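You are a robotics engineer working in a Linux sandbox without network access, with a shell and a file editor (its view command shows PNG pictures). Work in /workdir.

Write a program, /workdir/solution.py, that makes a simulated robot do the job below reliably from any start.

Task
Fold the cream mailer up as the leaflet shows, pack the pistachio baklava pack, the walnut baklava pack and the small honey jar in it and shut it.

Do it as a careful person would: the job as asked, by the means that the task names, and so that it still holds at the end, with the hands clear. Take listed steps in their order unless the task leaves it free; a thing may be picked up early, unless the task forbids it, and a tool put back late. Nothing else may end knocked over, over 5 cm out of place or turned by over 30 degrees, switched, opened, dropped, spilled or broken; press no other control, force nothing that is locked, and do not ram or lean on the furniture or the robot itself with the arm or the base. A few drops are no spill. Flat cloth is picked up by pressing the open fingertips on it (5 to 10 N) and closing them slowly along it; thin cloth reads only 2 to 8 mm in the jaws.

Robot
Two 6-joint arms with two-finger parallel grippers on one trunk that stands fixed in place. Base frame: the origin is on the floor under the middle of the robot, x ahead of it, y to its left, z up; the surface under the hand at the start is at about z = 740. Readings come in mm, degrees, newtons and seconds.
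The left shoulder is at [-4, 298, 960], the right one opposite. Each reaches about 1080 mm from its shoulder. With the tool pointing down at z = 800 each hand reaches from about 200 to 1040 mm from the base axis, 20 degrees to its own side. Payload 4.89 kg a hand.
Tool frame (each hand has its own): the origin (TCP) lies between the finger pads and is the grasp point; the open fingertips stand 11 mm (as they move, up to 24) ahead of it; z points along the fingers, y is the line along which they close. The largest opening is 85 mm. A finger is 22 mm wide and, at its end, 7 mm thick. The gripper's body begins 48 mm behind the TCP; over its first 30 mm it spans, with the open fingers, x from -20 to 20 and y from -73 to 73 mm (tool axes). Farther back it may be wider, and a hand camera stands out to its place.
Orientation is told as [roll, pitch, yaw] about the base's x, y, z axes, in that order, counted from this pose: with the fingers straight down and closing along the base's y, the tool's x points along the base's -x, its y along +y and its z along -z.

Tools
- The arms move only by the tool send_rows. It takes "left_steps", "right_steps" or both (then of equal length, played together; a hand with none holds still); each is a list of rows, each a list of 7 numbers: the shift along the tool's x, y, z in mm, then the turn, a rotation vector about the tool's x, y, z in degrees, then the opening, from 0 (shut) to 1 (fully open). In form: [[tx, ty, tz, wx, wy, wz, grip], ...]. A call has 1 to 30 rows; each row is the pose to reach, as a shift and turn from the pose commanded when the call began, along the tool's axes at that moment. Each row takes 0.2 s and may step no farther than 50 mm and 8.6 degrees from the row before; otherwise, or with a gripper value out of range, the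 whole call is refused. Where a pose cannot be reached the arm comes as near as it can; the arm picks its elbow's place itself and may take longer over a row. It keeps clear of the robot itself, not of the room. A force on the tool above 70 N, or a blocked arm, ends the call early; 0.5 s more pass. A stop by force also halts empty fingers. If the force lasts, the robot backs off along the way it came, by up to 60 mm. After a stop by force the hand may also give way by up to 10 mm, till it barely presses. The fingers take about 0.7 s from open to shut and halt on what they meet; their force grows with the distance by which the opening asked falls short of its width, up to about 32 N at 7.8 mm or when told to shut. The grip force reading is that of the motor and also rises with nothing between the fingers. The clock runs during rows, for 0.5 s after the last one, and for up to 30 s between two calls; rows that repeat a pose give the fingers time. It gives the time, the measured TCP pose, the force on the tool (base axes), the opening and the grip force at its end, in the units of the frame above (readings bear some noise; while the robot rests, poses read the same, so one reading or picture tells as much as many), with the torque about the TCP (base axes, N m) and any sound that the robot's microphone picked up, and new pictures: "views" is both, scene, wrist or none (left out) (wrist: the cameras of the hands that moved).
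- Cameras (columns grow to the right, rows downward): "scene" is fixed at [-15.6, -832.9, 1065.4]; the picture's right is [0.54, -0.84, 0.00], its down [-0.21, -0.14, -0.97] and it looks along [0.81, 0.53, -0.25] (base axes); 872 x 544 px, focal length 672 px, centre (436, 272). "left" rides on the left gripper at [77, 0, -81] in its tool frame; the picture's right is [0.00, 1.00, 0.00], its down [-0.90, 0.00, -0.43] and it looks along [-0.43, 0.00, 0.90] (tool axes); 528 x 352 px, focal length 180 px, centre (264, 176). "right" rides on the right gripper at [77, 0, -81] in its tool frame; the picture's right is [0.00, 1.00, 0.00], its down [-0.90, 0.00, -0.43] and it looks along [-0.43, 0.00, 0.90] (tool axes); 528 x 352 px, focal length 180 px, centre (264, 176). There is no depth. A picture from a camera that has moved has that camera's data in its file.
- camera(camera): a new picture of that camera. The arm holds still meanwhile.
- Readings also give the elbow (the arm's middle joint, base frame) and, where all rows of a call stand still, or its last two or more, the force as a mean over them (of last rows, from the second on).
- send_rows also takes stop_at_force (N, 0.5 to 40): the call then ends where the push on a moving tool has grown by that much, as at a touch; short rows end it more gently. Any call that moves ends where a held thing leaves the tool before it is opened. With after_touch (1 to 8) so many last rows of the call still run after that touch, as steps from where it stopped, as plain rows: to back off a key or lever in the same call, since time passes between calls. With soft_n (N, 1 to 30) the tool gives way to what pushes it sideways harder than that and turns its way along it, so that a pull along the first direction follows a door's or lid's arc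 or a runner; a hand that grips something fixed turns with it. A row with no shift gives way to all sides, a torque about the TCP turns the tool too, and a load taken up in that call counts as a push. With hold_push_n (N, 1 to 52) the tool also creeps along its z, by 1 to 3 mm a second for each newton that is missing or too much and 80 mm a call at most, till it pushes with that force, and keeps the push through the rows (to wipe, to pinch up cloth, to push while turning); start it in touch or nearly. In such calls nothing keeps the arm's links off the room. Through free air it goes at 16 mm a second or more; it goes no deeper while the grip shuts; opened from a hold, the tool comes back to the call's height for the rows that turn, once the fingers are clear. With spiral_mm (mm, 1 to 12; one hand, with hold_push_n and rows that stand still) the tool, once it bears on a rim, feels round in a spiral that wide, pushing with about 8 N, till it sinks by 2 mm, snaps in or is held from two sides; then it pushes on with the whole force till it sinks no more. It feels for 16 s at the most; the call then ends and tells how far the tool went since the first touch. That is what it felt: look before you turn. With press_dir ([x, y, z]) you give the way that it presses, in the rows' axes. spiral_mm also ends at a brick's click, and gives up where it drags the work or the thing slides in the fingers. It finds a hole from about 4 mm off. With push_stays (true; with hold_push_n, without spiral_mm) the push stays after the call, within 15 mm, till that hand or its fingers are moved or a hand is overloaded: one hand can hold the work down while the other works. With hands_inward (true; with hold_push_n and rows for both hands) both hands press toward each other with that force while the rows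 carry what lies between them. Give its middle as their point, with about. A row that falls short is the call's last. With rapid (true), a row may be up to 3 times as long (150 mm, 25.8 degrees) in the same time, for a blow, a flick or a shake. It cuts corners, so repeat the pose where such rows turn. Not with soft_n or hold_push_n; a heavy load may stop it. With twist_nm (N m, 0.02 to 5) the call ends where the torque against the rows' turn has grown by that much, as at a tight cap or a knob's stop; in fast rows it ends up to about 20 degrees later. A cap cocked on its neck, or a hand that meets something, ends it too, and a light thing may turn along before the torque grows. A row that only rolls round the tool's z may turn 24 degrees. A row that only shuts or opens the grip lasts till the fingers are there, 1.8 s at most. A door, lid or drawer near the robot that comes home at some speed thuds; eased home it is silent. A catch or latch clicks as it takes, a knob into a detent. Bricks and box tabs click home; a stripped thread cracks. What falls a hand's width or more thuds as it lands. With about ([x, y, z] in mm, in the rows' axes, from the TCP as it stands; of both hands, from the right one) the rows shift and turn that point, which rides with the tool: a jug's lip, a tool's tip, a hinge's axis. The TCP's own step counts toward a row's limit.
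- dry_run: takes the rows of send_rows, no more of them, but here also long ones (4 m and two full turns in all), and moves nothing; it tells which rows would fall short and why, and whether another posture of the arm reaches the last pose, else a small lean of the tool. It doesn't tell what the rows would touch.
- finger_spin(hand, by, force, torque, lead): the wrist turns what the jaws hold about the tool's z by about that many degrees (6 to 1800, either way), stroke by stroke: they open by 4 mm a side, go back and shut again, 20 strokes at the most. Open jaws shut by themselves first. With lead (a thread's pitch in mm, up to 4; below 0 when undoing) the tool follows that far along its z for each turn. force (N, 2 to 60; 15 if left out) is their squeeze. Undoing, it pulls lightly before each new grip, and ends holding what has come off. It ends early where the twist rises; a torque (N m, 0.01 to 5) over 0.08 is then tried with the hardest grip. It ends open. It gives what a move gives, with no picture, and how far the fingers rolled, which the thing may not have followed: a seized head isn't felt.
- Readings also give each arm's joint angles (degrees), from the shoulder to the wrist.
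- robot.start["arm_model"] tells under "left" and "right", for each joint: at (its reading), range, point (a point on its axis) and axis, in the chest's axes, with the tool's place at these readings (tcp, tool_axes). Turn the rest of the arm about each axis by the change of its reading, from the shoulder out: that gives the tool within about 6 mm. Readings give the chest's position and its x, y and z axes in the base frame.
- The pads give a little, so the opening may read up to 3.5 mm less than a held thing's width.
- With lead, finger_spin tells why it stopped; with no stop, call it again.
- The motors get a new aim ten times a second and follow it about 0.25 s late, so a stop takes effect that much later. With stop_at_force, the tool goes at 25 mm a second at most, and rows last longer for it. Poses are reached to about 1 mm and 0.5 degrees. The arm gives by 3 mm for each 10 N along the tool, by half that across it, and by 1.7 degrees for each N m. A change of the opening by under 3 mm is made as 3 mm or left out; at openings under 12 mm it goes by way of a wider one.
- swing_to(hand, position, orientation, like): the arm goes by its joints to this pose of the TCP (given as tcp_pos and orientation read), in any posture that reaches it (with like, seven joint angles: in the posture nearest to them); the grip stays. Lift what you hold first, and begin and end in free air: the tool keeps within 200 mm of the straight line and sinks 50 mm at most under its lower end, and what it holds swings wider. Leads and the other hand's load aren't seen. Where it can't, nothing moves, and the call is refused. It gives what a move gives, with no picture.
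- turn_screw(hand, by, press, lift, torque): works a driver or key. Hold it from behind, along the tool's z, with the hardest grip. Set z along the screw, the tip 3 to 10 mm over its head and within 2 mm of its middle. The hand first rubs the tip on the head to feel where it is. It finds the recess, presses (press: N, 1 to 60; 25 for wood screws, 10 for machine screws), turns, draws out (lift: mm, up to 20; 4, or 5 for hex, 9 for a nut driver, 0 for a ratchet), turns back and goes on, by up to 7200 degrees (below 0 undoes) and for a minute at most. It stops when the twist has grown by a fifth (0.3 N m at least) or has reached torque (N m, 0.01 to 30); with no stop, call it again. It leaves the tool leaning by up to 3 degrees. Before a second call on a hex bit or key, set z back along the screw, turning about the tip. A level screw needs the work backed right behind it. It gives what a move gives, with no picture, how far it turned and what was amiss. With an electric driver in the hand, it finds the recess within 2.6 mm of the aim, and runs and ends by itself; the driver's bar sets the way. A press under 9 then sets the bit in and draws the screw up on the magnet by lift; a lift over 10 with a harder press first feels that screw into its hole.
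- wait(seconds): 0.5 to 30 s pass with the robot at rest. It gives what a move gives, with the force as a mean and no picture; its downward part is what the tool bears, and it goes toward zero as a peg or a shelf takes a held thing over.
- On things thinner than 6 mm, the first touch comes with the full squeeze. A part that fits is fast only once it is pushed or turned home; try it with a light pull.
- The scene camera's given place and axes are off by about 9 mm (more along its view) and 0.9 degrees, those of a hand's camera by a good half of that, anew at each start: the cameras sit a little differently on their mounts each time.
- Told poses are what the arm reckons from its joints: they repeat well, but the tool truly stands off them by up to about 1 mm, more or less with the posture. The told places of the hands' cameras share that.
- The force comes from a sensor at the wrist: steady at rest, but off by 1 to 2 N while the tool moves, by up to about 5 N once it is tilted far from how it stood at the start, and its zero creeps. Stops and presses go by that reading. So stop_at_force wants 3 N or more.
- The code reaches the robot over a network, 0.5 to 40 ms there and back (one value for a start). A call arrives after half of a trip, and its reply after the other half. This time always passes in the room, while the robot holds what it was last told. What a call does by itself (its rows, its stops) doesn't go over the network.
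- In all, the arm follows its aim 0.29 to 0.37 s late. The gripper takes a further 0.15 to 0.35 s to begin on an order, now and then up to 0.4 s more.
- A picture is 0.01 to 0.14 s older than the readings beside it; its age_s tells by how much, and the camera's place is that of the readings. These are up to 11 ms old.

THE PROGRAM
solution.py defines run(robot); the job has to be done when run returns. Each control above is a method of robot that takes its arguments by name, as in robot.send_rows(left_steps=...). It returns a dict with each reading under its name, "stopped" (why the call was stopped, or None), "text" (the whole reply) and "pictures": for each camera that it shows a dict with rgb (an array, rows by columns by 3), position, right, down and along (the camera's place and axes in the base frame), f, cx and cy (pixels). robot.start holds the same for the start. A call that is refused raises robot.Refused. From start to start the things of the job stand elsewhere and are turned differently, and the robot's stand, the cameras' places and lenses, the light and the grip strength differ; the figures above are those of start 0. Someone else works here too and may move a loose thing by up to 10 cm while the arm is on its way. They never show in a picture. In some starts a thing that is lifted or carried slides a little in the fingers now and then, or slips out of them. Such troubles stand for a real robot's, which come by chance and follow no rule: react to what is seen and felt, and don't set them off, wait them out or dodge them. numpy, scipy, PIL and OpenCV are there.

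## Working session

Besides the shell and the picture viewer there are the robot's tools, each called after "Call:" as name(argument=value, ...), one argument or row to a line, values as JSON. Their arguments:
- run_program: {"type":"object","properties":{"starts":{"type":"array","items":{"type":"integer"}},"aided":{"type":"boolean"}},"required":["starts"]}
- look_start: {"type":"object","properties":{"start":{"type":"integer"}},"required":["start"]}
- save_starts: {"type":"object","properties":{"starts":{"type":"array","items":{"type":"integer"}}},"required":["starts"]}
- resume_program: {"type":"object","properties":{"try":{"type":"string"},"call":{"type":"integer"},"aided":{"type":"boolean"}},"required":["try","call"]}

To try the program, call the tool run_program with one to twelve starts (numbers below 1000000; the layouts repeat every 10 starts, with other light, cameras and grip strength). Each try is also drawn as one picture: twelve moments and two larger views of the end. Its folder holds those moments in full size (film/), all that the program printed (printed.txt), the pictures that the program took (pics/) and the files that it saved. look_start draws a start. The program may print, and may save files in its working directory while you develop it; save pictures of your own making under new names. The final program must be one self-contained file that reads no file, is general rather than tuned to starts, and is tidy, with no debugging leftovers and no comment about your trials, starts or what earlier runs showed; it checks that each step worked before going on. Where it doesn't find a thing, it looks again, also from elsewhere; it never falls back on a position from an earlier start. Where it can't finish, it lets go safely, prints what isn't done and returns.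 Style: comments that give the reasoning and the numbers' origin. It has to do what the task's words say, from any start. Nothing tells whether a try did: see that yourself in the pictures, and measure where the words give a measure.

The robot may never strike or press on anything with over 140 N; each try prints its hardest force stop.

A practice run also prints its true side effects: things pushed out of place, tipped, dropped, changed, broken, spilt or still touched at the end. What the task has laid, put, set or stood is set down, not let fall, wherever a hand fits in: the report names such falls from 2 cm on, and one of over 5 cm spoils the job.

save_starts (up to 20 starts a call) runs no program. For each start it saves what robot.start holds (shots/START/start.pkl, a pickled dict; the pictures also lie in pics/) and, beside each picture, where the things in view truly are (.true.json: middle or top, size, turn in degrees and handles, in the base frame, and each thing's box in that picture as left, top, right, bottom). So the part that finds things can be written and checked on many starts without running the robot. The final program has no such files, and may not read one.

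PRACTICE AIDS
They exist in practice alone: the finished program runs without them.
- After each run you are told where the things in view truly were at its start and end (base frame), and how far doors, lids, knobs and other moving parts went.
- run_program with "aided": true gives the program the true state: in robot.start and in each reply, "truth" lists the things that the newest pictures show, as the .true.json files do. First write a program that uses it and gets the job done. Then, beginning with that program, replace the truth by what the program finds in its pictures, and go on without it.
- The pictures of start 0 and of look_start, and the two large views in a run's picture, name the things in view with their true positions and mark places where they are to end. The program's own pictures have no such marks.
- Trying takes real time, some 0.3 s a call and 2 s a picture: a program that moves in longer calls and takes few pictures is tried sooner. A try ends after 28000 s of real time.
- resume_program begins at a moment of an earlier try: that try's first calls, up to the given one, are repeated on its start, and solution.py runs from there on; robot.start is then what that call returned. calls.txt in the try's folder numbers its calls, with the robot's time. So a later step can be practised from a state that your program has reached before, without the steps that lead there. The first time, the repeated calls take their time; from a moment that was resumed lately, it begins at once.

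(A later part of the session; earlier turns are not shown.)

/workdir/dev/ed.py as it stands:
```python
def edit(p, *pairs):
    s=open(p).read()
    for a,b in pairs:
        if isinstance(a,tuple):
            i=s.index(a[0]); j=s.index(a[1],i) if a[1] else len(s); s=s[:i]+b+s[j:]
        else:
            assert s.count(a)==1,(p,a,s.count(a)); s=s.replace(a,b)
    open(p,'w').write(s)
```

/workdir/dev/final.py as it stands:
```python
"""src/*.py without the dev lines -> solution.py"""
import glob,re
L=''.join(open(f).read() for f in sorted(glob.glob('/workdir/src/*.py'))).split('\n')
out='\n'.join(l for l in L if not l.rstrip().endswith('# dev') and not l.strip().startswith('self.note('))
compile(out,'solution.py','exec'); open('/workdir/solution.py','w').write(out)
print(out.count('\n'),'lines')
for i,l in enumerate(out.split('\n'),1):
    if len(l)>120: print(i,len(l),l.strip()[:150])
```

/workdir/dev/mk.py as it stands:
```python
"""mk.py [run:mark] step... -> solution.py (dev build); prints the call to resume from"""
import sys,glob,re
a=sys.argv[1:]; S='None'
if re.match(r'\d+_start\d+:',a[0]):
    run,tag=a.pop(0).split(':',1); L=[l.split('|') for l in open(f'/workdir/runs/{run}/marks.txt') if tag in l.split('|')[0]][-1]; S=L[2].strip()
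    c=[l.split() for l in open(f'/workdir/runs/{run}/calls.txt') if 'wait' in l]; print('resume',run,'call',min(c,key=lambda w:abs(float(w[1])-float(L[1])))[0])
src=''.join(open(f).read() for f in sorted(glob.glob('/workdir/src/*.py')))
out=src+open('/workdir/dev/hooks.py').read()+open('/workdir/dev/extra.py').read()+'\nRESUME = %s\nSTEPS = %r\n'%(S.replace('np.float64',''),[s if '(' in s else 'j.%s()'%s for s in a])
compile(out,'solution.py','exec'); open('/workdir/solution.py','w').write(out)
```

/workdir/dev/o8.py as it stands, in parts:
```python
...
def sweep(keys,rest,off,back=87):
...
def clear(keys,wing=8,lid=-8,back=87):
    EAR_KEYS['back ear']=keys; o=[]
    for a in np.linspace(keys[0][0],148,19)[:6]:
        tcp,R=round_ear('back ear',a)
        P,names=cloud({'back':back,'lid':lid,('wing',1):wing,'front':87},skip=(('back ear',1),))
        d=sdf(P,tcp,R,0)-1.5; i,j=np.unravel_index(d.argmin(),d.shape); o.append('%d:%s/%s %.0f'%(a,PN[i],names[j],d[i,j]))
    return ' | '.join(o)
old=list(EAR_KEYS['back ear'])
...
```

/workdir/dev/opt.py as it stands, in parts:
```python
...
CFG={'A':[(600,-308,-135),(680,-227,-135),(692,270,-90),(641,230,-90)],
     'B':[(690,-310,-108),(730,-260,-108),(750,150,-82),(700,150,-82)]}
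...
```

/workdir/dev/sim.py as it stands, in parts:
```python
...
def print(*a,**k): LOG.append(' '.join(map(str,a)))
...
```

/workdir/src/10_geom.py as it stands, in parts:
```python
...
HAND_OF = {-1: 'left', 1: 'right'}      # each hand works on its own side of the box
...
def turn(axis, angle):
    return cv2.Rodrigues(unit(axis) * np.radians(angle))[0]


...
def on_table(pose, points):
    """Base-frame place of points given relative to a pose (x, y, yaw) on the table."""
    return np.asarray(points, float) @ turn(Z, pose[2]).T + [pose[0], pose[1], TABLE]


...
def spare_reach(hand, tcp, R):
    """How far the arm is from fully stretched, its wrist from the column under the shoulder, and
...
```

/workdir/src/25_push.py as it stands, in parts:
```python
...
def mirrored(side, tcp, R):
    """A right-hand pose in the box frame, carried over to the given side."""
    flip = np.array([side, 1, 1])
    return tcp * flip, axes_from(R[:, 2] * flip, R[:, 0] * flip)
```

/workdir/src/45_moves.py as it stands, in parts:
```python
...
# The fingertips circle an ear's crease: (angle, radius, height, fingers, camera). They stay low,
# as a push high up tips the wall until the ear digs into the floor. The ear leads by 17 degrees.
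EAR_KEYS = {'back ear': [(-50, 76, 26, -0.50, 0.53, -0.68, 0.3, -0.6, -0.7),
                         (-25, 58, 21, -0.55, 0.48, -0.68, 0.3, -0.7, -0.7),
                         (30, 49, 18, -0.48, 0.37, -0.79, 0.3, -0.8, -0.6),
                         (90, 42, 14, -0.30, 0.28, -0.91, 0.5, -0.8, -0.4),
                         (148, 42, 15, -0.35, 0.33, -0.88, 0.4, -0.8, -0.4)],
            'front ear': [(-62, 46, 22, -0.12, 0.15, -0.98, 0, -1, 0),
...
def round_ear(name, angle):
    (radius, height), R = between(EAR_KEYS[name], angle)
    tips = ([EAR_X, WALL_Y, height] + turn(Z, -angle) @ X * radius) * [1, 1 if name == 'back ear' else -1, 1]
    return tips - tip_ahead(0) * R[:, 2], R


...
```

```bash
cd /workdir && cat > dev/o9.py <<'EOF'
import sys; sys.argv.append('x')
exec(open('/workdir/dev/o8.py').read())
OFF=[np.array(o) for o in ((0,0,0),(3,0,0),(-3,0,0),(0,3,0),(0,-3,0))]
m=(-0.52,0.50,-0.68,0.3,-0.65,-0.7)
for n,k in {
 'a':[old[0],(-39,57,22,*m),(-25,54,21,*old[1][3:])]+old[2:],
 'd':[(-53,74,24,*old[0][3:]),(-42,56,20,*m),(-25,55,20,*old[1][3:])]+old[2:],
 'e':[(-53,74,24,*old[0][3:]),(-42,57,18,*m),(-25,55,18,*old[1][3:])]+old[2:],
 'f':[(-55,74,22,*old[0][3:]),(-44,57,17,*m),(-25,55,18,*old[1][3:])]+old[2:],
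 'g':[(-55,74,24,-0.56,0.48,-0.67,0.3,-0.6,-0.7),(-44,55,18,-0.60,0.44,-0.67,0.3,-0.65,-0.7),(-25,54,18,*old[1][3:])]+old[2:],
 'h':[(-50,76,26,*old[0][3:]),(-39,53,18,*m),(-25,53,18,*old[1][3:])]+old[2:],
}.items():
    print(n,clear(k))
    for rest in (-3,-17,-27,-31,-35,-38,-41):
        print('  ',rest,[('%d j%d b%d'%sweep(k,rest,o)) for o in OFF])
EOF
time python3 dev/o9.py
```

```text
a -50:coupler/('wing', 1) 7 | -39:coupler/('wing', 1) 17 | -28:pad/('outer', 1) 17 | -17:pad/('outer', 1) 12 | -6:pad/('outer', 1) 8 | 5:pad/('outer', 1) 8
   -3 ['55 j2 b0', '52 j2 b0', '59 j3 b0', '54 j2 b0', '57 j4 b0']
   -17 ['55 j5 b0', '52 j5 b0', '59 j6 b0', '54 j5 b0', '57 j5 b0']
   -27 ['55 j6 b0', '52 j6 b0', '59 j6 b0', '54 j6 b0', '57 j7 b0']
   -31 ['55 j9 b0', '52 j9 b0', '59 j9 b0', '54 j10 b0', '57 j8 b0']
   -35 ['55 j10 b0', '-46 j9 b11', '59 j9 b0', '54 j10 b0', '57 j10 b0']
   -38 ['-50 j7 b12', '-46 j6 b8', '59 j9 b0', '-51 j6 b13', '-49 j7 b11']
   -41 ['-50 j7 b9', '-46 j3 b5', '-53 j6 b12', '-51 j6 b10', '-49 j6 b8']
d -53:coupler/('wing', 1) 5 | -41:coupler/('wing', 1) 16 | -30:pad/('outer', 1) 18 | -19:pad/('outer', 1) 12 | -8:pad/('outer', 1) 8 | 2:pad/('outer', 1) 8
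   -3 ['54 j27 b6', '51 j2 b0', '57 j4 b0', '53 j5 b0', '55 j27 b4']
   -17 ['54 j27 b0', '51 j4 b0', '57 j27 b0', '53 j26 b0', '55 j27 b0']
   -27 ['54 j27 b0', '51 j6 b0', '57 j27 b0', '53 j26 b0', '55 j27 b0']
   -31 ['54 j27 b0', '51 j7 b0', '57 j27 b0', '53 j26 b0', '55 j27 b0']
   -35 ['54 j27 b0', '51 j10 b0', '57 j27 b0', '53 j26 b0', '55 j27 b0']
   -38 ['54 j27 b0', '-50 j6 b12', '57 j27 b0', '53 j26 b0', '55 j27 b0']
   -41 ['-54 j5 b13', '-50 j6 b9', '-58 j9 b17', '-54 j5 b13', '-53 j5 b12']
e -53:coupler/('wing', 1) 5 | -41:coupler/('wing', 1) 17 | -30:pad/('outer', 1) 17 | -19:pad/('outer', 1) 10 | -8:pad/('outer', 1) 6 | 2:pad/('outer', 1) 7
   -3 ['54 j5 b0', '51 j2 b0', '57 j5 b0', '53 j4 b0', '55 j29 b5']
   -17 ['54 j30 b0', '51 j4 b0', '57 j29 b0', '53 j27 b0', '55 j29 b0']
   -27 ['54 j30 b0', '51 j6 b0', '57 j29 b0', '53 j27 b0', '55 j29 b0']
   -31 ['54 j30 b0', '51 j6 b0', '57 j29 b0', '53 j27 b0', '55 j29 b0']
   -35 ['54 j30 b0', '51 j9 b0', '57 j29 b0', '53 j27 b0', '55 j29 b0']
   -38 ['54 j30 b0', '-49 j7 b11', '57 j29 b0', '53 j27 b0', '55 j29 b0']
   -41 ['-53 j5 b12', '-49 j4 b8', '-57 j9 b16', '-54 j5 b13', '-53 j5 b12']
f -55:coupler/('wing', 1) 4 | -43:coupler/('wing', 1) 16 | -32:pad/('outer', 1) 18 | -21:pad/('outer', 1) 11 | -9:pad/('outer', 1) 7 | 1:pad/('outer', 1) 7
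   -3 ['53 j5 b0', '50 j4 b0', '56 j5 b0', '52 j5 b0', '54 j4 b0']
   -17 ['53 j33 b1', '50 j4 b0', '56 j31 b6', '52 j33 b2', '54 j31 b0']
   -27 ['53 j33 b0', '50 j6 b0', '56 j31 b0', '52 j33 b0', '54 j31 b0']
   -31 ['53 j33 b0', '50 j6 b0', '56 j31 b0', '52 j33 b0', '54 j31 b0']
   -35 ['53 j33 b0', '50 j10 b0', '56 j31 b0', '52 j33 b0', '54 j31 b0']
   -38 ['53 j33 b0', '50 j10 b0', '56 j31 b0', '52 j33 b0', '54 j31 b0']
   -41 ['-55 j7 b14', '-52 j5 b11', '-59 j12 b18', '-55 j7 b14', '-55 j8 b14']
g -55:coupler/('wing', 1) 6 | -43:coupler/('wing', 1) 18 | -32:pad/('outer', 1) 18 | -21:pad/('outer', 1) 11 | -9:pad/('outer', 1) 7 | 1:pad/('outer', 1) 7
   -3 ['53 j5 b5', '50 j2 b0', '56 j6 b0', '52 j7 b0', '54 j3 b2']
   -17 ['53 j5 b0', '50 j5 b0', '56 j27 b0', '52 j4 b0', '54 j5 b0']
   -27 ['53 j5 b0', '50 j5 b0', '56 j27 b0', '52 j5 b0', '54 j5 b0']
   -31 ['53 j6 b0', '50 j6 b0', '56 j27 b0', '52 j6 b0', '54 j6 b0']
   -35 ['53 j7 b0', '50 j7 b0', '56 j27 b0', '52 j7 b0', '54 j7 b0']
   -38 ['53 j9 b0', '50 j9 b0', '56 j27 b0', '52 j10 b0', '54 j9 b0']
   -41 ['53 j9 b0', '-51 j5 b10', '56 j27 b0', '52 j10 b0', '54 j9 b0']
h -50:coupler/('wing', 1) 7 | -39:coupler/('wing', 1) 19 | -28:pad/('outer', 1) 14 | -17:pad/('outer', 1) 9 | -6:pad/('outer', 1) 6 | 5:pad/('outer', 1) 7
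   -3 ['55 j28 b1', '52 j3 b0', '59 j26 b6', '54 j29 b4', '57 j26 b0']
   -17 ['55 j29 b0', '52 j6 b0', '59 j28 b0', '54 j31 b0', '57 j29 b0']
   -27 ['55 j29 b0', '52 j8 b0', '59 j28 b0', '54 j31 b0', '57 j29 b0']
   -31 ['55 j29 b0', '52 j8 b0', '59 j28 b0', '54 j31 b0', '57 j29 b0']
   -35 ['55 j29 b0', '-49 j10 b14', '59 j28 b0', '54 j31 b0', '57 j29 b0']
   -38 ['-52 j9 b14', '-49 j7 b11', '-55 j11 b17', '-53 j13 b16', '-51 j6 b13']
   -41 ['-52 j6 b11', '-49 j4 b8', '-55 j8 b14', '-53 j9 b12', '-51 j6 b10']
real	0m22.804s
user	0m22.918s
sys	0m0.036s
```

```bash
cd /workdir && cat > dev/o9.py <<'EOF'
import sys; sys.argv.append('x')
exec(open('/workdir/dev/o8.py').read())
OFF=[np.array(o) for o in ((0,0,0),(3,0,0),(-3,0,0),(0,3,0),(0,-3,0))]
m=(-0.52,0.50,-0.68,0.3,-0.65,-0.7)
def reach(k):
    EAR_KEYS['back ear']=k; o=[]
    for a in np.linspace(k[0][0],148,19)[:4]:
        tcp,R=round_ear('back ear',a)
        o.append([int(spare_reach(HAND_OF[s],on_table(c,mirrored(s,tcp,R)[0]),turn(Z,c[2])@mirrored(s,tcp,R)[1])) for c in CFG['A'] for s in (1,-1)])
    tcp,R=round_ear('back ear',k[0][0]); tcp=tcp-55*R[:,2]
    o.append([int(spare_reach(HAND_OF[s],on_table(c,mirrored(s,tcp,R)[0]),turn(Z,c[2])@mirrored(s,tcp,R)[1])) for c in CFG['A'] for s in (1,-1)])
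    return np.array(o).min(0)
for n,k in {
 'old':old,
 'g':[(-55,74,24,-0.56,0.48,-0.67,0.3,-0.6,-0.7),(-44,55,18,-0.60,0.44,-0.67,0.3,-0.65,-0.7),(-25,54,18,*old[1][3:])]+old[2:],
 'i':[(-54,75,25,-0.55,0.49,-0.67,0.3,-0.6,-0.7),(-43,57,19,-0.60,0.44,-0.67,0.3,-0.65,-0.7),(-25,56,20,-0.58,0.45,-0.68,0.3,-0.7,-0.7)]+old[2:],
 'j':[(-53,75,25,-0.55,0.49,-0.67,0.3,-0.6,-0.7),(-42,56,20,-0.60,0.44,-0.67,0.3,-0.65,-0.7),(-25,55,20,-0.58,0.45,-0.68,0.3,-0.7,-0.7)]+old[2:],
 'k':[(-52,76,26,-0.53,0.51,-0.68,0.3,-0.6,-0.7),(-41,56,20,-0.58,0.46,-0.67,0.3,-0.65,-0.7),(-25,55,20,-0.58,0.45,-0.68,0.3,-0.7,-0.7)]+old[2:],
}.items():
    print(n,clear(k),reach(k))
    if n=='old': continue
    for rest in (-3,-17,-31,-35,-38,-41):
        print('  ',rest,[('%d j%d b%d'%sweep(k,rest,o)) for o in OFF])
EOF
time python3 dev/o9.py
```

```text
old -50:coupler/('wing', 1) 7 | -39:coupler/('wing', 1) 19 | -28:pad/('outer', 1) 19 | -17:pad/('outer', 1) 12 | -6:pad/('outer', 1) 8 | 5:pad/('outer', 1) 8 [  7  30  94  10 155 301 221 246]
g -55:coupler/('wing', 1) 6 | -43:coupler/('wing', 1) 18 | -32:pad/('outer', 1) 18 | -21:pad/('outer', 1) 11 | -9:pad/('outer', 1) 7 | 1:pad/('outer', 1) 7 [ 13  16  96  -4 148 286 214 246]
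   -3 ['53 j5 b5', '50 j2 b0', '56 j6 b0', '52 j7 b0', '54 j3 b2']
   -17 ['53 j5 b0', '50 j5 b0', '56 j27 b0', '52 j4 b0', '54 j5 b0']
   -31 ['53 j6 b0', '50 j6 b0', '56 j27 b0', '52 j6 b0', '54 j6 b0']
   -35 ['53 j7 b0', '50 j7 b0', '56 j27 b0', '52 j7 b0', '54 j7 b0']
   -38 ['53 j9 b0', '50 j9 b0', '56 j27 b0', '52 j10 b0', '54 j9 b0']
   -41 ['53 j9 b0', '-51 j5 b10', '56 j27 b0', '52 j10 b0', '54 j9 b0']
i -54:coupler/('wing', 1) 6 | -42:coupler/('wing', 1) 18 | -31:pad/('outer', 1) 19 | -20:pad/('outer', 1) 13 | -9:pad/('outer', 1) 8 | 2:pad/('outer', 1) 7 [ 12  18  95  -2 150 289 215 255]
   -3 ['53 j2 b0', '50 j2 b0', '57 j25 b7', '52 j2 b2', '55 j2 b0']
   -17 ['53 j4 b0', '50 j4 b0', '57 j26 b0', '52 j3 b0', '55 j4 b0']
   -31 ['53 j6 b0', '50 j5 b0', '57 j26 b0', '52 j6 b0', '55 j6 b0']
   -35 ['53 j7 b0', '50 j8 b0', '57 j26 b0', '52 j7 b0', '55 j7 b0']
   -38 ['53 j7 b0', '-50 j6 b12', '57 j26 b0', '52 j7 b0', '55 j7 b0']
   -41 ['-52 j6 b11', '-50 j6 b9', '57 j26 b0', '-54 j5 b13', '-52 j6 b11']
j -53:coupler/('wing', 1) 7 | -41:coupler/('wing', 1) 18 | -30:pad/('outer', 1) 18 | -19:pad/('outer', 1) 12 | -8:pad/('outer', 1) 8 | 2:pad/('outer', 1) 8 [ 10  19  94  -1 151 289 216 254]
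   -3 ['54 j2 b0', '51 j2 b0', '57 j24 b5', '53 j2 b0', '55 j2 b0']
   -17 ['54 j4 b0', '51 j4 b0', '57 j27 b0', '53 j3 b0', '55 j4 b0']
   -31 ['54 j7 b0', '51 j7 b0', '57 j27 b0', '53 j7 b0', '55 j7 b0']
   -35 ['54 j8 b0', '51 j8 b0', '57 j27 b0', '53 j8 b0', '55 j8 b0']
   -38 ['54 j8 b0', '-49 j6 b11', '57 j27 b0', '53 j8 b0', '55 j8 b0']
   -41 ['-53 j5 b12', '-49 j6 b8', '57 j27 b0', '-54 j6 b13', '-52 j5 b11']
k -52:coupler/('wing', 1) 7 | -40:coupler/('wing', 1) 19 | -29:pad/('outer', 1) 18 | -18:pad/('outer', 1) 12 | -7:pad/('outer', 1) 7 | 3:pad/('outer', 1) 8 [ 10  23  95   2 152 294 218 254]
   -3 ['54 j2 b0', '51 j2 b0', '58 j26 b6', '53 j2 b0', '56 j2 b0']
   -17 ['54 j5 b0', '51 j5 b0', '58 j28 b0', '53 j4 b0', '56 j4 b0']
   -31 ['54 j7 b0', '51 j7 b0', '58 j28 b0', '53 j7 b0', '56 j7 b0']
   -35 ['54 j9 b0', '51 j9 b0', '58 j28 b0', '53 j9 b0', '56 j10 b0']
   -38 ['54 j9 b0', '-48 j8 b10', '58 j28 b0', '53 j9 b0', '56 j10 b0']
   -41 ['-52 j6 b11', '-48 j5 b7', '-55 j6 b14', '-53 j6 b12', '-51 j6 b10']
real	0m13.202s
user	0m13.282s
sys	0m0.060s
```

```bash
cd /workdir && cat > /tmp/e.py <<'EOF'
exec(open('dev/ed.py').read())
edit('src/45_moves.py',("""                         (-25, 58, 21, -0.55, 0.48, -0.68, 0.3, -0.7, -0.7),
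""","""                         (-39, 57, 22, -0.52, 0.50, -0.68, 0.3, -0.65, -0.7),
                         (-25, 54, 21, -0.55, 0.48, -0.68, 0.3, -0.7, -0.7),
"""),("""# as a push high up tips the wall until the ear digs into the floor. The ear leads by 17 degrees.
""","""# as a push high up tips the wall until the ear digs into the floor. The ear leads by 17 degrees.
# An overbent wall leaves its ears bent back by up to 33 degrees, so the finger starts behind that.
"""))
EOF
python3 /tmp/e.py; cut -c1-110 runs/064_start37/marks.txt; tail -30 runs/064_start37/log.txt | cut -c1-200; cat dev/hooks.py; cat dev/extra.py
```

```text
print(j.raise_back_wall())|193.2|{'box': [639.84, 198.02, -90.09], 'angles': {'back': np.float64(89.2662512352
print(j.raise_front_wall())|242.8|{'box': [642.29, 197.39, -89.57], 'angles': {'back': np.float64(90.239252957
print(j.raise_front_wall())|291.6|{'box': [641.78, 199.15, -89.54], 'angles': {'back': np.float64(91.003374142
print([j.fold_ear(s,n) for s,n in product((-j.side,j.side),EAR_KEYS)])|391.0|{'box': [641.79, 201.24, -90.52],
print([j.roll_side(s) for s in (j.side,-j.side)])|501.3|{'box': [644.75, 199.04, -89.15], 'angles': {'back': n
see 3 r m 0.60 moved [ 0.  1. -0.] err [1. 0. 0.] beR+10 beL+11 feL-6 | feL=-21 front=89 feR=-21
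True
== print(j.raise_front_wall()) 241.8
edge [ 1.3 -0.6]
see 4 r m 0.63 moved [-1. -1.  0.] err [-0.  0.  0.] beR+8 beL+11 | 
  peak L 1.5 -1.4 31.0 R 1.9 -6.1 8.1 | [-1.  1.  0.]  feL=-48 front=152 feR=-48
see 5 r m 0.64 moved [-1.  0.  0.] err [-0. -0.  0.] beL+11 | feL=-26 front=91 feR=-26
True
== print(j.raise_front_wall()) 290.6
see 6 r m 0.66 moved [-0. -1.  0.] err [0. 0. 1.] beL+11 | 
see 7 r m 0.64 moved [ 0.  0. -0.] err [ 1. -1.  0.] beR+27 beL+11 | 
see 8 r m 0.63 moved [ 0.  1. -0.] err [1. 0. 0.] beR+28 beL+11 | front=83 feR=91
see 9 l m 0.61 moved [-1. -1. -1.] err [ 1. -1. -0.] beR+28 beL+6 | 
see 10 l m 0.57 moved [-0.  1. -0.] err [ 1. -1. -0.] beR+28 feR+5 | beL=90 back=82
see 11 l m 0.60 moved [-1. -0. -0.] err [-0. -1. -1.] beR+28 feR+6 | feL=92 front=84
[np.False_, np.True_, np.True_, np.True_]
== print([j.fold_ear(s,n) for s,n in product((-j.side,j.side),EAR_KEYS)]) 388.1
see 12 l m 0.61 moved [0. 1. 0.] err [-0. -1. -0.] beR+28 feR+6 | front=91 back=91
   ! stopped in row 20 (left hand): the held thing left the tool; the commanded pose is now the measured one
rolled L 1.8 0.5 2.9 R 0.2 -0.4 30.9 | [-1.  1. -1.]  oL=90 tL=98 iL=60
pinched 9.6 L -3.5 0.1 4.5 R -0.1 -0.1 30.7 | [-1.  1. -1.]  feL=90 tL=71 iL=110
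   ! heard: click, click
see 13 l m 0.58 moved [-0.  0. -0.] err [ 0. -0.  0.] beR+28 feR+8 | tL=93 iL=86
see 14 r m 0.60 moved [ 2. -0.  0.] err [1. 0. 1.] beR+28 | 
rolled L 2.0 -2.2 29.4 R -0.7 -0.1 1.1 | [-1.  2.  0.]  back=90 beR=-67 feR=90 oR=89 tR=98 iR=62
pinched 9.3 L 2.7 -2.2 29.4 R 3.5 -2.3 4.5 | [-1.  2.  0.]  beR=-72 oR=90 tR=71 iR=109
   ! heard: click, click
see 15 r m 0.54 moved [0. 1. 1.] err [ 1. -0.  1.]  | tR=94 iR=85
[True, True]
== print([j.roll_side(s) for s in (j.side,-j.side)]) 498.5


# ======== dev hooks
import pickle
np.set_printoptions(precision=1, suppress=True, linewidth=200)
_print = print
def print(*a, **k):
    with open('log.txt', 'a') as f: _print(*a, **k, file=f)
    if str(a[0]).startswith(('TROUBLE', 'Traceback', 'Not done', 'Done')): _print(*a, **k)
TRUTH = {}; SEEN = set(); KEEP = []
_take = Arms.take
def take(self, reply):
    if reply.get('truth'):
        SEEN.clear()
        for t in reply['truth']: TRUTH[t['name']] = t; SEEN.add(t['name'])
    extra = [l for l in reply.get('text', '').split('\n') if l and not l.startswith(('left', 'right', 't:', 'chest', 'stops so', 'age', 'pict', 'taken'))]
    if extra and 'push' not in ' '.join(extra)[:60]: print('   !', ' / '.join(extra)[:230])
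    return _take(self, reply)
Arms.take = take
def key_of(n):
    w = n[13:].split(); s = {'left': -1, 'right': 1}.get(w[0])
    if s: return {'front ear': 'front ear', 'back ear': 'back ear', 'outer wall': 'outer', 'wall top': 'top', 'inner wall': 'inner', 'lid wing': 'wing'}[' '.join(w[1:])], s
    return w[0]
def short(k): return k if isinstance(k, str) else ''.join(w[0] for w in k[0].split()) + 'LR'[k[1] > 0]
def true_angles(seen=True): return {key_of(n): t['now'] for n, t in TRUTH.items() if 'now' in t and (n in SEEN or not seen)}
def true_box():
    m = TRUTH['cream mailer']; return np.array([*m['centre'][:2], m['yaw']], float)
LAST = {}
def changed():
    c = {k: a for k, a in true_angles().items() if abs(a - LAST.get(k, 0)) > 0.9}; LAST.update(c)
    return ' '.join('%s=%.0f' % (short(k), a) for k, a in c.items())
def note(self, tag, cam='scene'):
    cam = cam if TRUTH else None
    F = {h: (self.arms.force(h) @ turn(Z, self.box[2])).round(1).tolist() for h in HANDS}
    if cam: self.arms.view(cam)
    if not TRUTH: return print(tag, F)
    d = true_box() - self.box; d[2] = wrap(d[2]); d[:2] = d[:2] @ turn(Z, self.box[2])[:2, :2]
    print(tag, 'L', *F['left'], 'R', *F['right'], '|', d.round() + 0 if 'cream mailer' in SEEN else '?', TRUTH['cream mailer'].get('tilt') or '', changed())
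Job.note = note
def state(job): return repr({'box': job.box.round(2).tolist(), 'angles': job.angles, 'edge': job.edge.round(2).tolist(), 'side': job.side, 'home': {h: [v.round(3).tolist() for v in p] for h, p in job.home.items()}, 'things': {n: p.round(1).tolist() for n, p in job.things.items()}, 'fix': {h: f.round(2).tolist() for h, f in job.arms.fix.items()}, 'places': [(job.box if p is None else p).round(2).tolist() for p in (job.folding_place, job.packing_place)], 'holder': job.holder, 'contents': {n: p.round(1).tolist() for n, p in job.contents.items() if p is not None}, 'opening': {h: float(g) for h, g in job.arms.opening.items()}})
def mark(job, tag):
    print('==', tag, job.arms.readings['t'])
    job.arms.take(job.arms.robot.wait(seconds=.5)); open('marks.txt', 'a').write('%s|%.1f|%s\n' % (tag, job.arms.readings['t'], state(job)))
def restore(job, S):
    job.box = np.array(S['box']); job.angles = S['angles']; job.edge = np.array(S['edge']); job.side = S['side']
    if 'home' in S: job.home = {h: tuple(map(np.array, p)) for h, p in S['home'].items()}
    job.things = {n: np.array(p) for n, p in S['things'].items()}; job.arms.fix = {h: np.array(f) for h, f in S['fix'].items()}; job.arms.opening = S['opening']
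    job.holder = S.get('holder'); job.contents = {n: np.array(p) for n, p in S.get('contents', {}).items()}
    if 'places' in S: job.folding_place, job.packing_place = map(np.array, S['places'])
def run(robot):
    job = Job(robot)
    if RESUME: restore(job, RESUME)
    for step in STEPS:
        try: exec(step, globals(), {'j': job})
        except Trouble as e: print('TROUBLE', step, e); break
        except Exception: import traceback; print(traceback.format_exc()); break
        mark(job, step)
    for hand in HANDS if 'shut' in STEPS[-1] else ():
        try: job.clear_hand(hand)
        except Exception: import traceback; print(traceback.format_exc())
    if KEEP: pickle.dump(KEEP, open('keep.pkl', 'wb'))
def keep(self, hand, v, fit, doubted):
    tb = true_box() if TRUTH else None
    KEEP.append(dict(camera=hand, picture=v.picture, hands={h: (*self.arms.pose(h), self.arms.gap(h)) for h in HANDS}, fix=self.arms.fix[hand], box=self.box.copy(), angles=dict(self.angles), tbox=tb, tang=true_angles(False), seen=list(true_angles()), edge=self.edge, things={n: TRUTH.get(n) for n in THINGS}, doubted=doubted, spreads=self.spreads(doubted), fit=tuple(fit)))
    def off(a, b): d = a - b; d[2] = wrap(d[2]); d[:2] = d[:2] @ turn(Z, b[2])[:2, :2]; return d
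    T = true_angles()
    print('see', len(KEEP) - 1, hand[0], 'm %.2f' % fit.match, 'moved', off(fit.pose, self.box).round(), *(['err', off(fit.pose, tb).round(), ' '.join('%s%+.0f' % (short(n), fit.angles[n] - T[n]) for n in self.spreads(doubted) if n in T and abs(fit.angles[n] - T[n]) > 5), '|', changed()] if TRUTH else [' '.join('%s=%.0f' % (short(n), fit.angles[n]) for n in self.spreads(doubted) if abs(fit.angles[n] - self.angles[n]) > 3)]))
Job.keep = keep
Job.mark = mark
def grab(self, hand, v, **more):
    KEEP.append(dict(camera=hand, picture=v.picture, hands={h: (*self.arms.pose(h), self.arms.gap(h)) for h in HANDS}, fix=self.arms.fix[hand], box=self.box.copy(), edge=self.edge, side=self.side, angles=dict(self.angles), tbox=true_box() if TRUTH else None, things={n: TRUTH.get(n) for n in THINGS}, **more))
def held(self, hand, name, tcp, R):
    if not self.arms.grips(hand): return print('  lost', name)
    v = self.arms.view(hand); load = self.arms.load[hand]; grab(self, hand, v, held=name, load=load)
    if name in SEEN:
        p, Q = self.arms.pose(hand); mid = (load.min(0) + load.max(0)) / 2; t = TRUTH[name]
        print('  held', len(KEEP) - 1, 'off (tool)', (np.array(t['centre']) - p) @ Q - mid, 'tilt', t.get('tilt'))
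Job.held = held
def inside(self, name, v, seen):
    grab(self, HAND_OF[self.side], v, inside=name)
    t = TRUTH.get(name)
    print('  inside', len(KEEP) - 1, name[:4], None if seen is None else ('%.2f' % seen[1], relative(self.box, on_table(seen[0], 0 * Z))[:2]), 'true', relative(true_box(), t['centre']) if t else '')
Job.inside = inside
def slow_roll(j, side, box=None, every=3):
    if box: j.box = np.array(box)
    h = HAND_OF[side]; a = j.arms; a.opening[h] = 85
    rows = a.steps(h, [(*j.in_base(side, *p[:2]), p[2]) for p in SIDE_LIFT + SIDE_OVER + SIDE_DOWN + SIDE_PINCH], 8)
    for i in [24] + list(range(24 + every, len(rows) + every, every)):
        part = rows[:i] if i == 24 else rows[i - every:i]
        a.play({h: part}); a.view(h); p, R, g = part[-1]
        j.note('row %d tip %s want %.0f gap %.1f' % (i, relative(j.box, p + tip_ahead(g) * R[:, 2]) - [side * g / 2, 0, 0], g, a.gap(h)), h)
```

```bash
cd /workdir && python3 dev/mk.py "064_start37:raise_front_wall" "print([j.fold_ear(s,n) for s,n in product((-j.side,j.side),EAR_KEYS)])"
```

```text
resume 064_start37 call 115
```

Call:
resume_program(
  try="064_start37",
  call=115,
  aided=true,
)

```text
start 37: the program ran to its end; ended at 391 s after 36 calls; force stops 0; side effects: gift box is still touched; picture: runs/065_start37/film.png
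truly, at the start (base frame, mm): cream mailer middle [787.0, 249.0, 741.0], turned -83.0 degrees; pistachio baklava pack middle [735.0, 582.0, 754.0], turned -75.0 degrees; cream mailer inside top [791.0, 250.0, 743.0], turned -83.0 degrees; walnut baklava pack middle [901.0, 619.0, 754.0], turned -10.0 degrees; small honey jar middle [741.0, -57.0, 756.0], turned -45.0 degrees; cream mailer right front ear middle [717.0, 124.0, 741.0], turned to -0.0 degrees (shut 90.0, open 0.0); cream mailer left front ear middle [688.0, 352.0, 741.0], turned to -0.0 degrees (shut 90.0, open 0.0); cream mailer left inner wall middle [763.0, 439.0, 741.0], turned to 0.0 degrees (shut 90.0, open 0.0); cream mailer left wall top middle [767.0, 406.0, 741.0], turned to 0.0 degrees (shut 90.0, open 0.0); cream mailer front wall middle [701.0, 238.0, 741.0], turned to 0.0 degrees (shut 90.0, open 0.0); cream mailer left outer wall middle [772.0, 372.0, 741.0], turned to -0.0 degrees (shut 90.0, open 0.0); cream mailer right inner wall middle [811.0, 60.0, 741.0], turned to 0.0 degrees (shut 90.0, open 0.0); cream mailer right wall top middle [807.0, 93.0, 741.0], turned to 0.0 degrees (shut 90.0, open 0.0); cream mailer right outer wall middle [803.0, 126.0, 741.0], turned to -0.0 degrees (shut 90.0, open 0.0)
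truly, at the end (base frame, mm): cream mailer middle [642.0, 201.0, 741.0], turned -90.0 degrees; pistachio baklava pack middle [735.0, 582.0, 754.0], turned -75.0 degrees; cream mailer inside top [646.0, 201.0, 743.0], turned -90.0 degrees; walnut baklava pack middle [901.0, 619.0, 754.0], turned -10.0 degrees; small honey jar middle [741.0, -57.0, 756.0], turned -45.0 degrees; cream mailer back wall middle [703.0, 201.0, 772.0], turned to 82.7 degrees (shut 90.0, open 0.0); cream mailer front wall middle [583.0, 201.0, 772.0], turned to 84.0 degrees (shut 90.0, open 0.0); cream mailer right back ear middle [677.0, 111.0, 774.0], turned to 89.9 degrees (shut 90.0, open 0.0); cream mailer right front ear middle [607.0, 112.0, 773.0], turned to 90.8 degrees (shut 90.0, open 0.0); cream mailer right outer wall middle [642.0, 77.0, 741.0], turned to 0.0 degrees (shut 90.0, open 0.0); cream mailer lid middle [724.0, 201.0, 854.0], turned to -11.6 degrees (shut 90.0, open 0.0); cream mailer left back ear middle [678.0, 291.0, 774.0], turned to 89.8 degrees (shut 90.0, open 0.0); cream mailer left front ear middle [608.0, 290.0, 773.0], turned to 91.7 degrees (shut 90.0, open 0.0); cream mailer right wall top middle [642.0, 43.0, 742.0], turned to 0.0 degrees (shut 90.0, open 0.0); cream mailer right lid wing middle [724.0, 96.0, 855.0], turned to 0.0 degrees (shut 90.0, open 0.0); cream mailer left outer wall middle [643.0, 325.0, 742.0], turned to 0.0 degrees (shut 90.0, open 0.0)
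truly, parts that move: cream mailer right front ear turns from 90 (shut) to 0 (open) degrees: -0 at the start, -48 to 162.7 on the way, 90.8 at the end; cream mailer left front ear turns from 90 (shut) to 0 (open) degrees: -0 at the start, -48 to 164.8 on the way, 91.7 at the end; cream mailer left inner wall turns from 90 (shut) to 0 (open) degrees: 0 at the start, 0 to 0.1 on the way, -0 at the end; cream mailer left wall top turns from 90 (shut) to 0 (open) degrees: 0 at the start, -0.1 to 0 on the way, -0 at the end; cream mailer front wall turns from 90 (shut) to 0 (open) degrees: 0 at the start, 0 to 151.8 on the way, 84 at the end; cream mailer left outer wall turns from 90 (shut) to 0 (open) degrees: -0 at the start, -0 to 0.1 on the way, 0 at the end; cream mailer right inner wall turns from 90 (shut) to 0 (open) degrees: 0 at the start, 0 to 0 on the way, -0 at the end; cream mailer right wall top turns from 90 (shut) to 0 (open) degrees: 0 at the start, 0 to 0 on the way, 0 at the end
```

```bash
cd /workdir && python3 dev/final.py && wc -l solution.py && cat src/70_run.py && (time python3 dev/sim.py 0 2 9 2>&1 | tail -30 | cut -c1-200)
```

```text
2114 lines
2114 solution.py


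def run(robot):
    """Do the job's steps in order. Whatever stops them, the hands let go and back away."""
    job = Job(robot)
    steps = [('finding the mailer and the things', job.survey),
             ('choosing where to work', job.choose_places),
             ('making room', job.put_things_ready),
             ('folding the mailer up', job.fold_up),
             *((f'packing the {name}', partial(job.pack, name)) for name in THINGS),
             ('shutting the lid', job.shut)]
    try:
        while steps:
            steps[0][1]()
            steps.pop(0)
        print('Done: the mailer is folded, packed and shut.')
    except Exception as trouble:
        print(f'Not done: {", ".join(text for text, _ in steps)}; {trouble}.')
    for hand in sorted(HANDS, key=lambda hand: job.arms.load[hand] is None):
        try:
            job.clear_hand(hand)
        except (Trouble, robot.Refused) as trouble:
            print(f'The {hand} hand is not parked: {trouble}.')
0 ok cpu 12 draws 0 {'reach': 6, 'spin': 37, 'stray': -81, 'arm-arm': 42, 'arm-hand': 52}
2 ok cpu 12 draws 0 {'reach': 30, 'spin': 70, 'stray': -287, 'arm-arm': 42, 'arm-hand': 52}
9 ok cpu 11 draws 0 {'reach': 33, 'spin': 67, 'stray': -267, 'arm-arm': 42, 'arm-hand': 52}
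real	0m35.679s
user	0m35.676s
sys	0m0.086s
```

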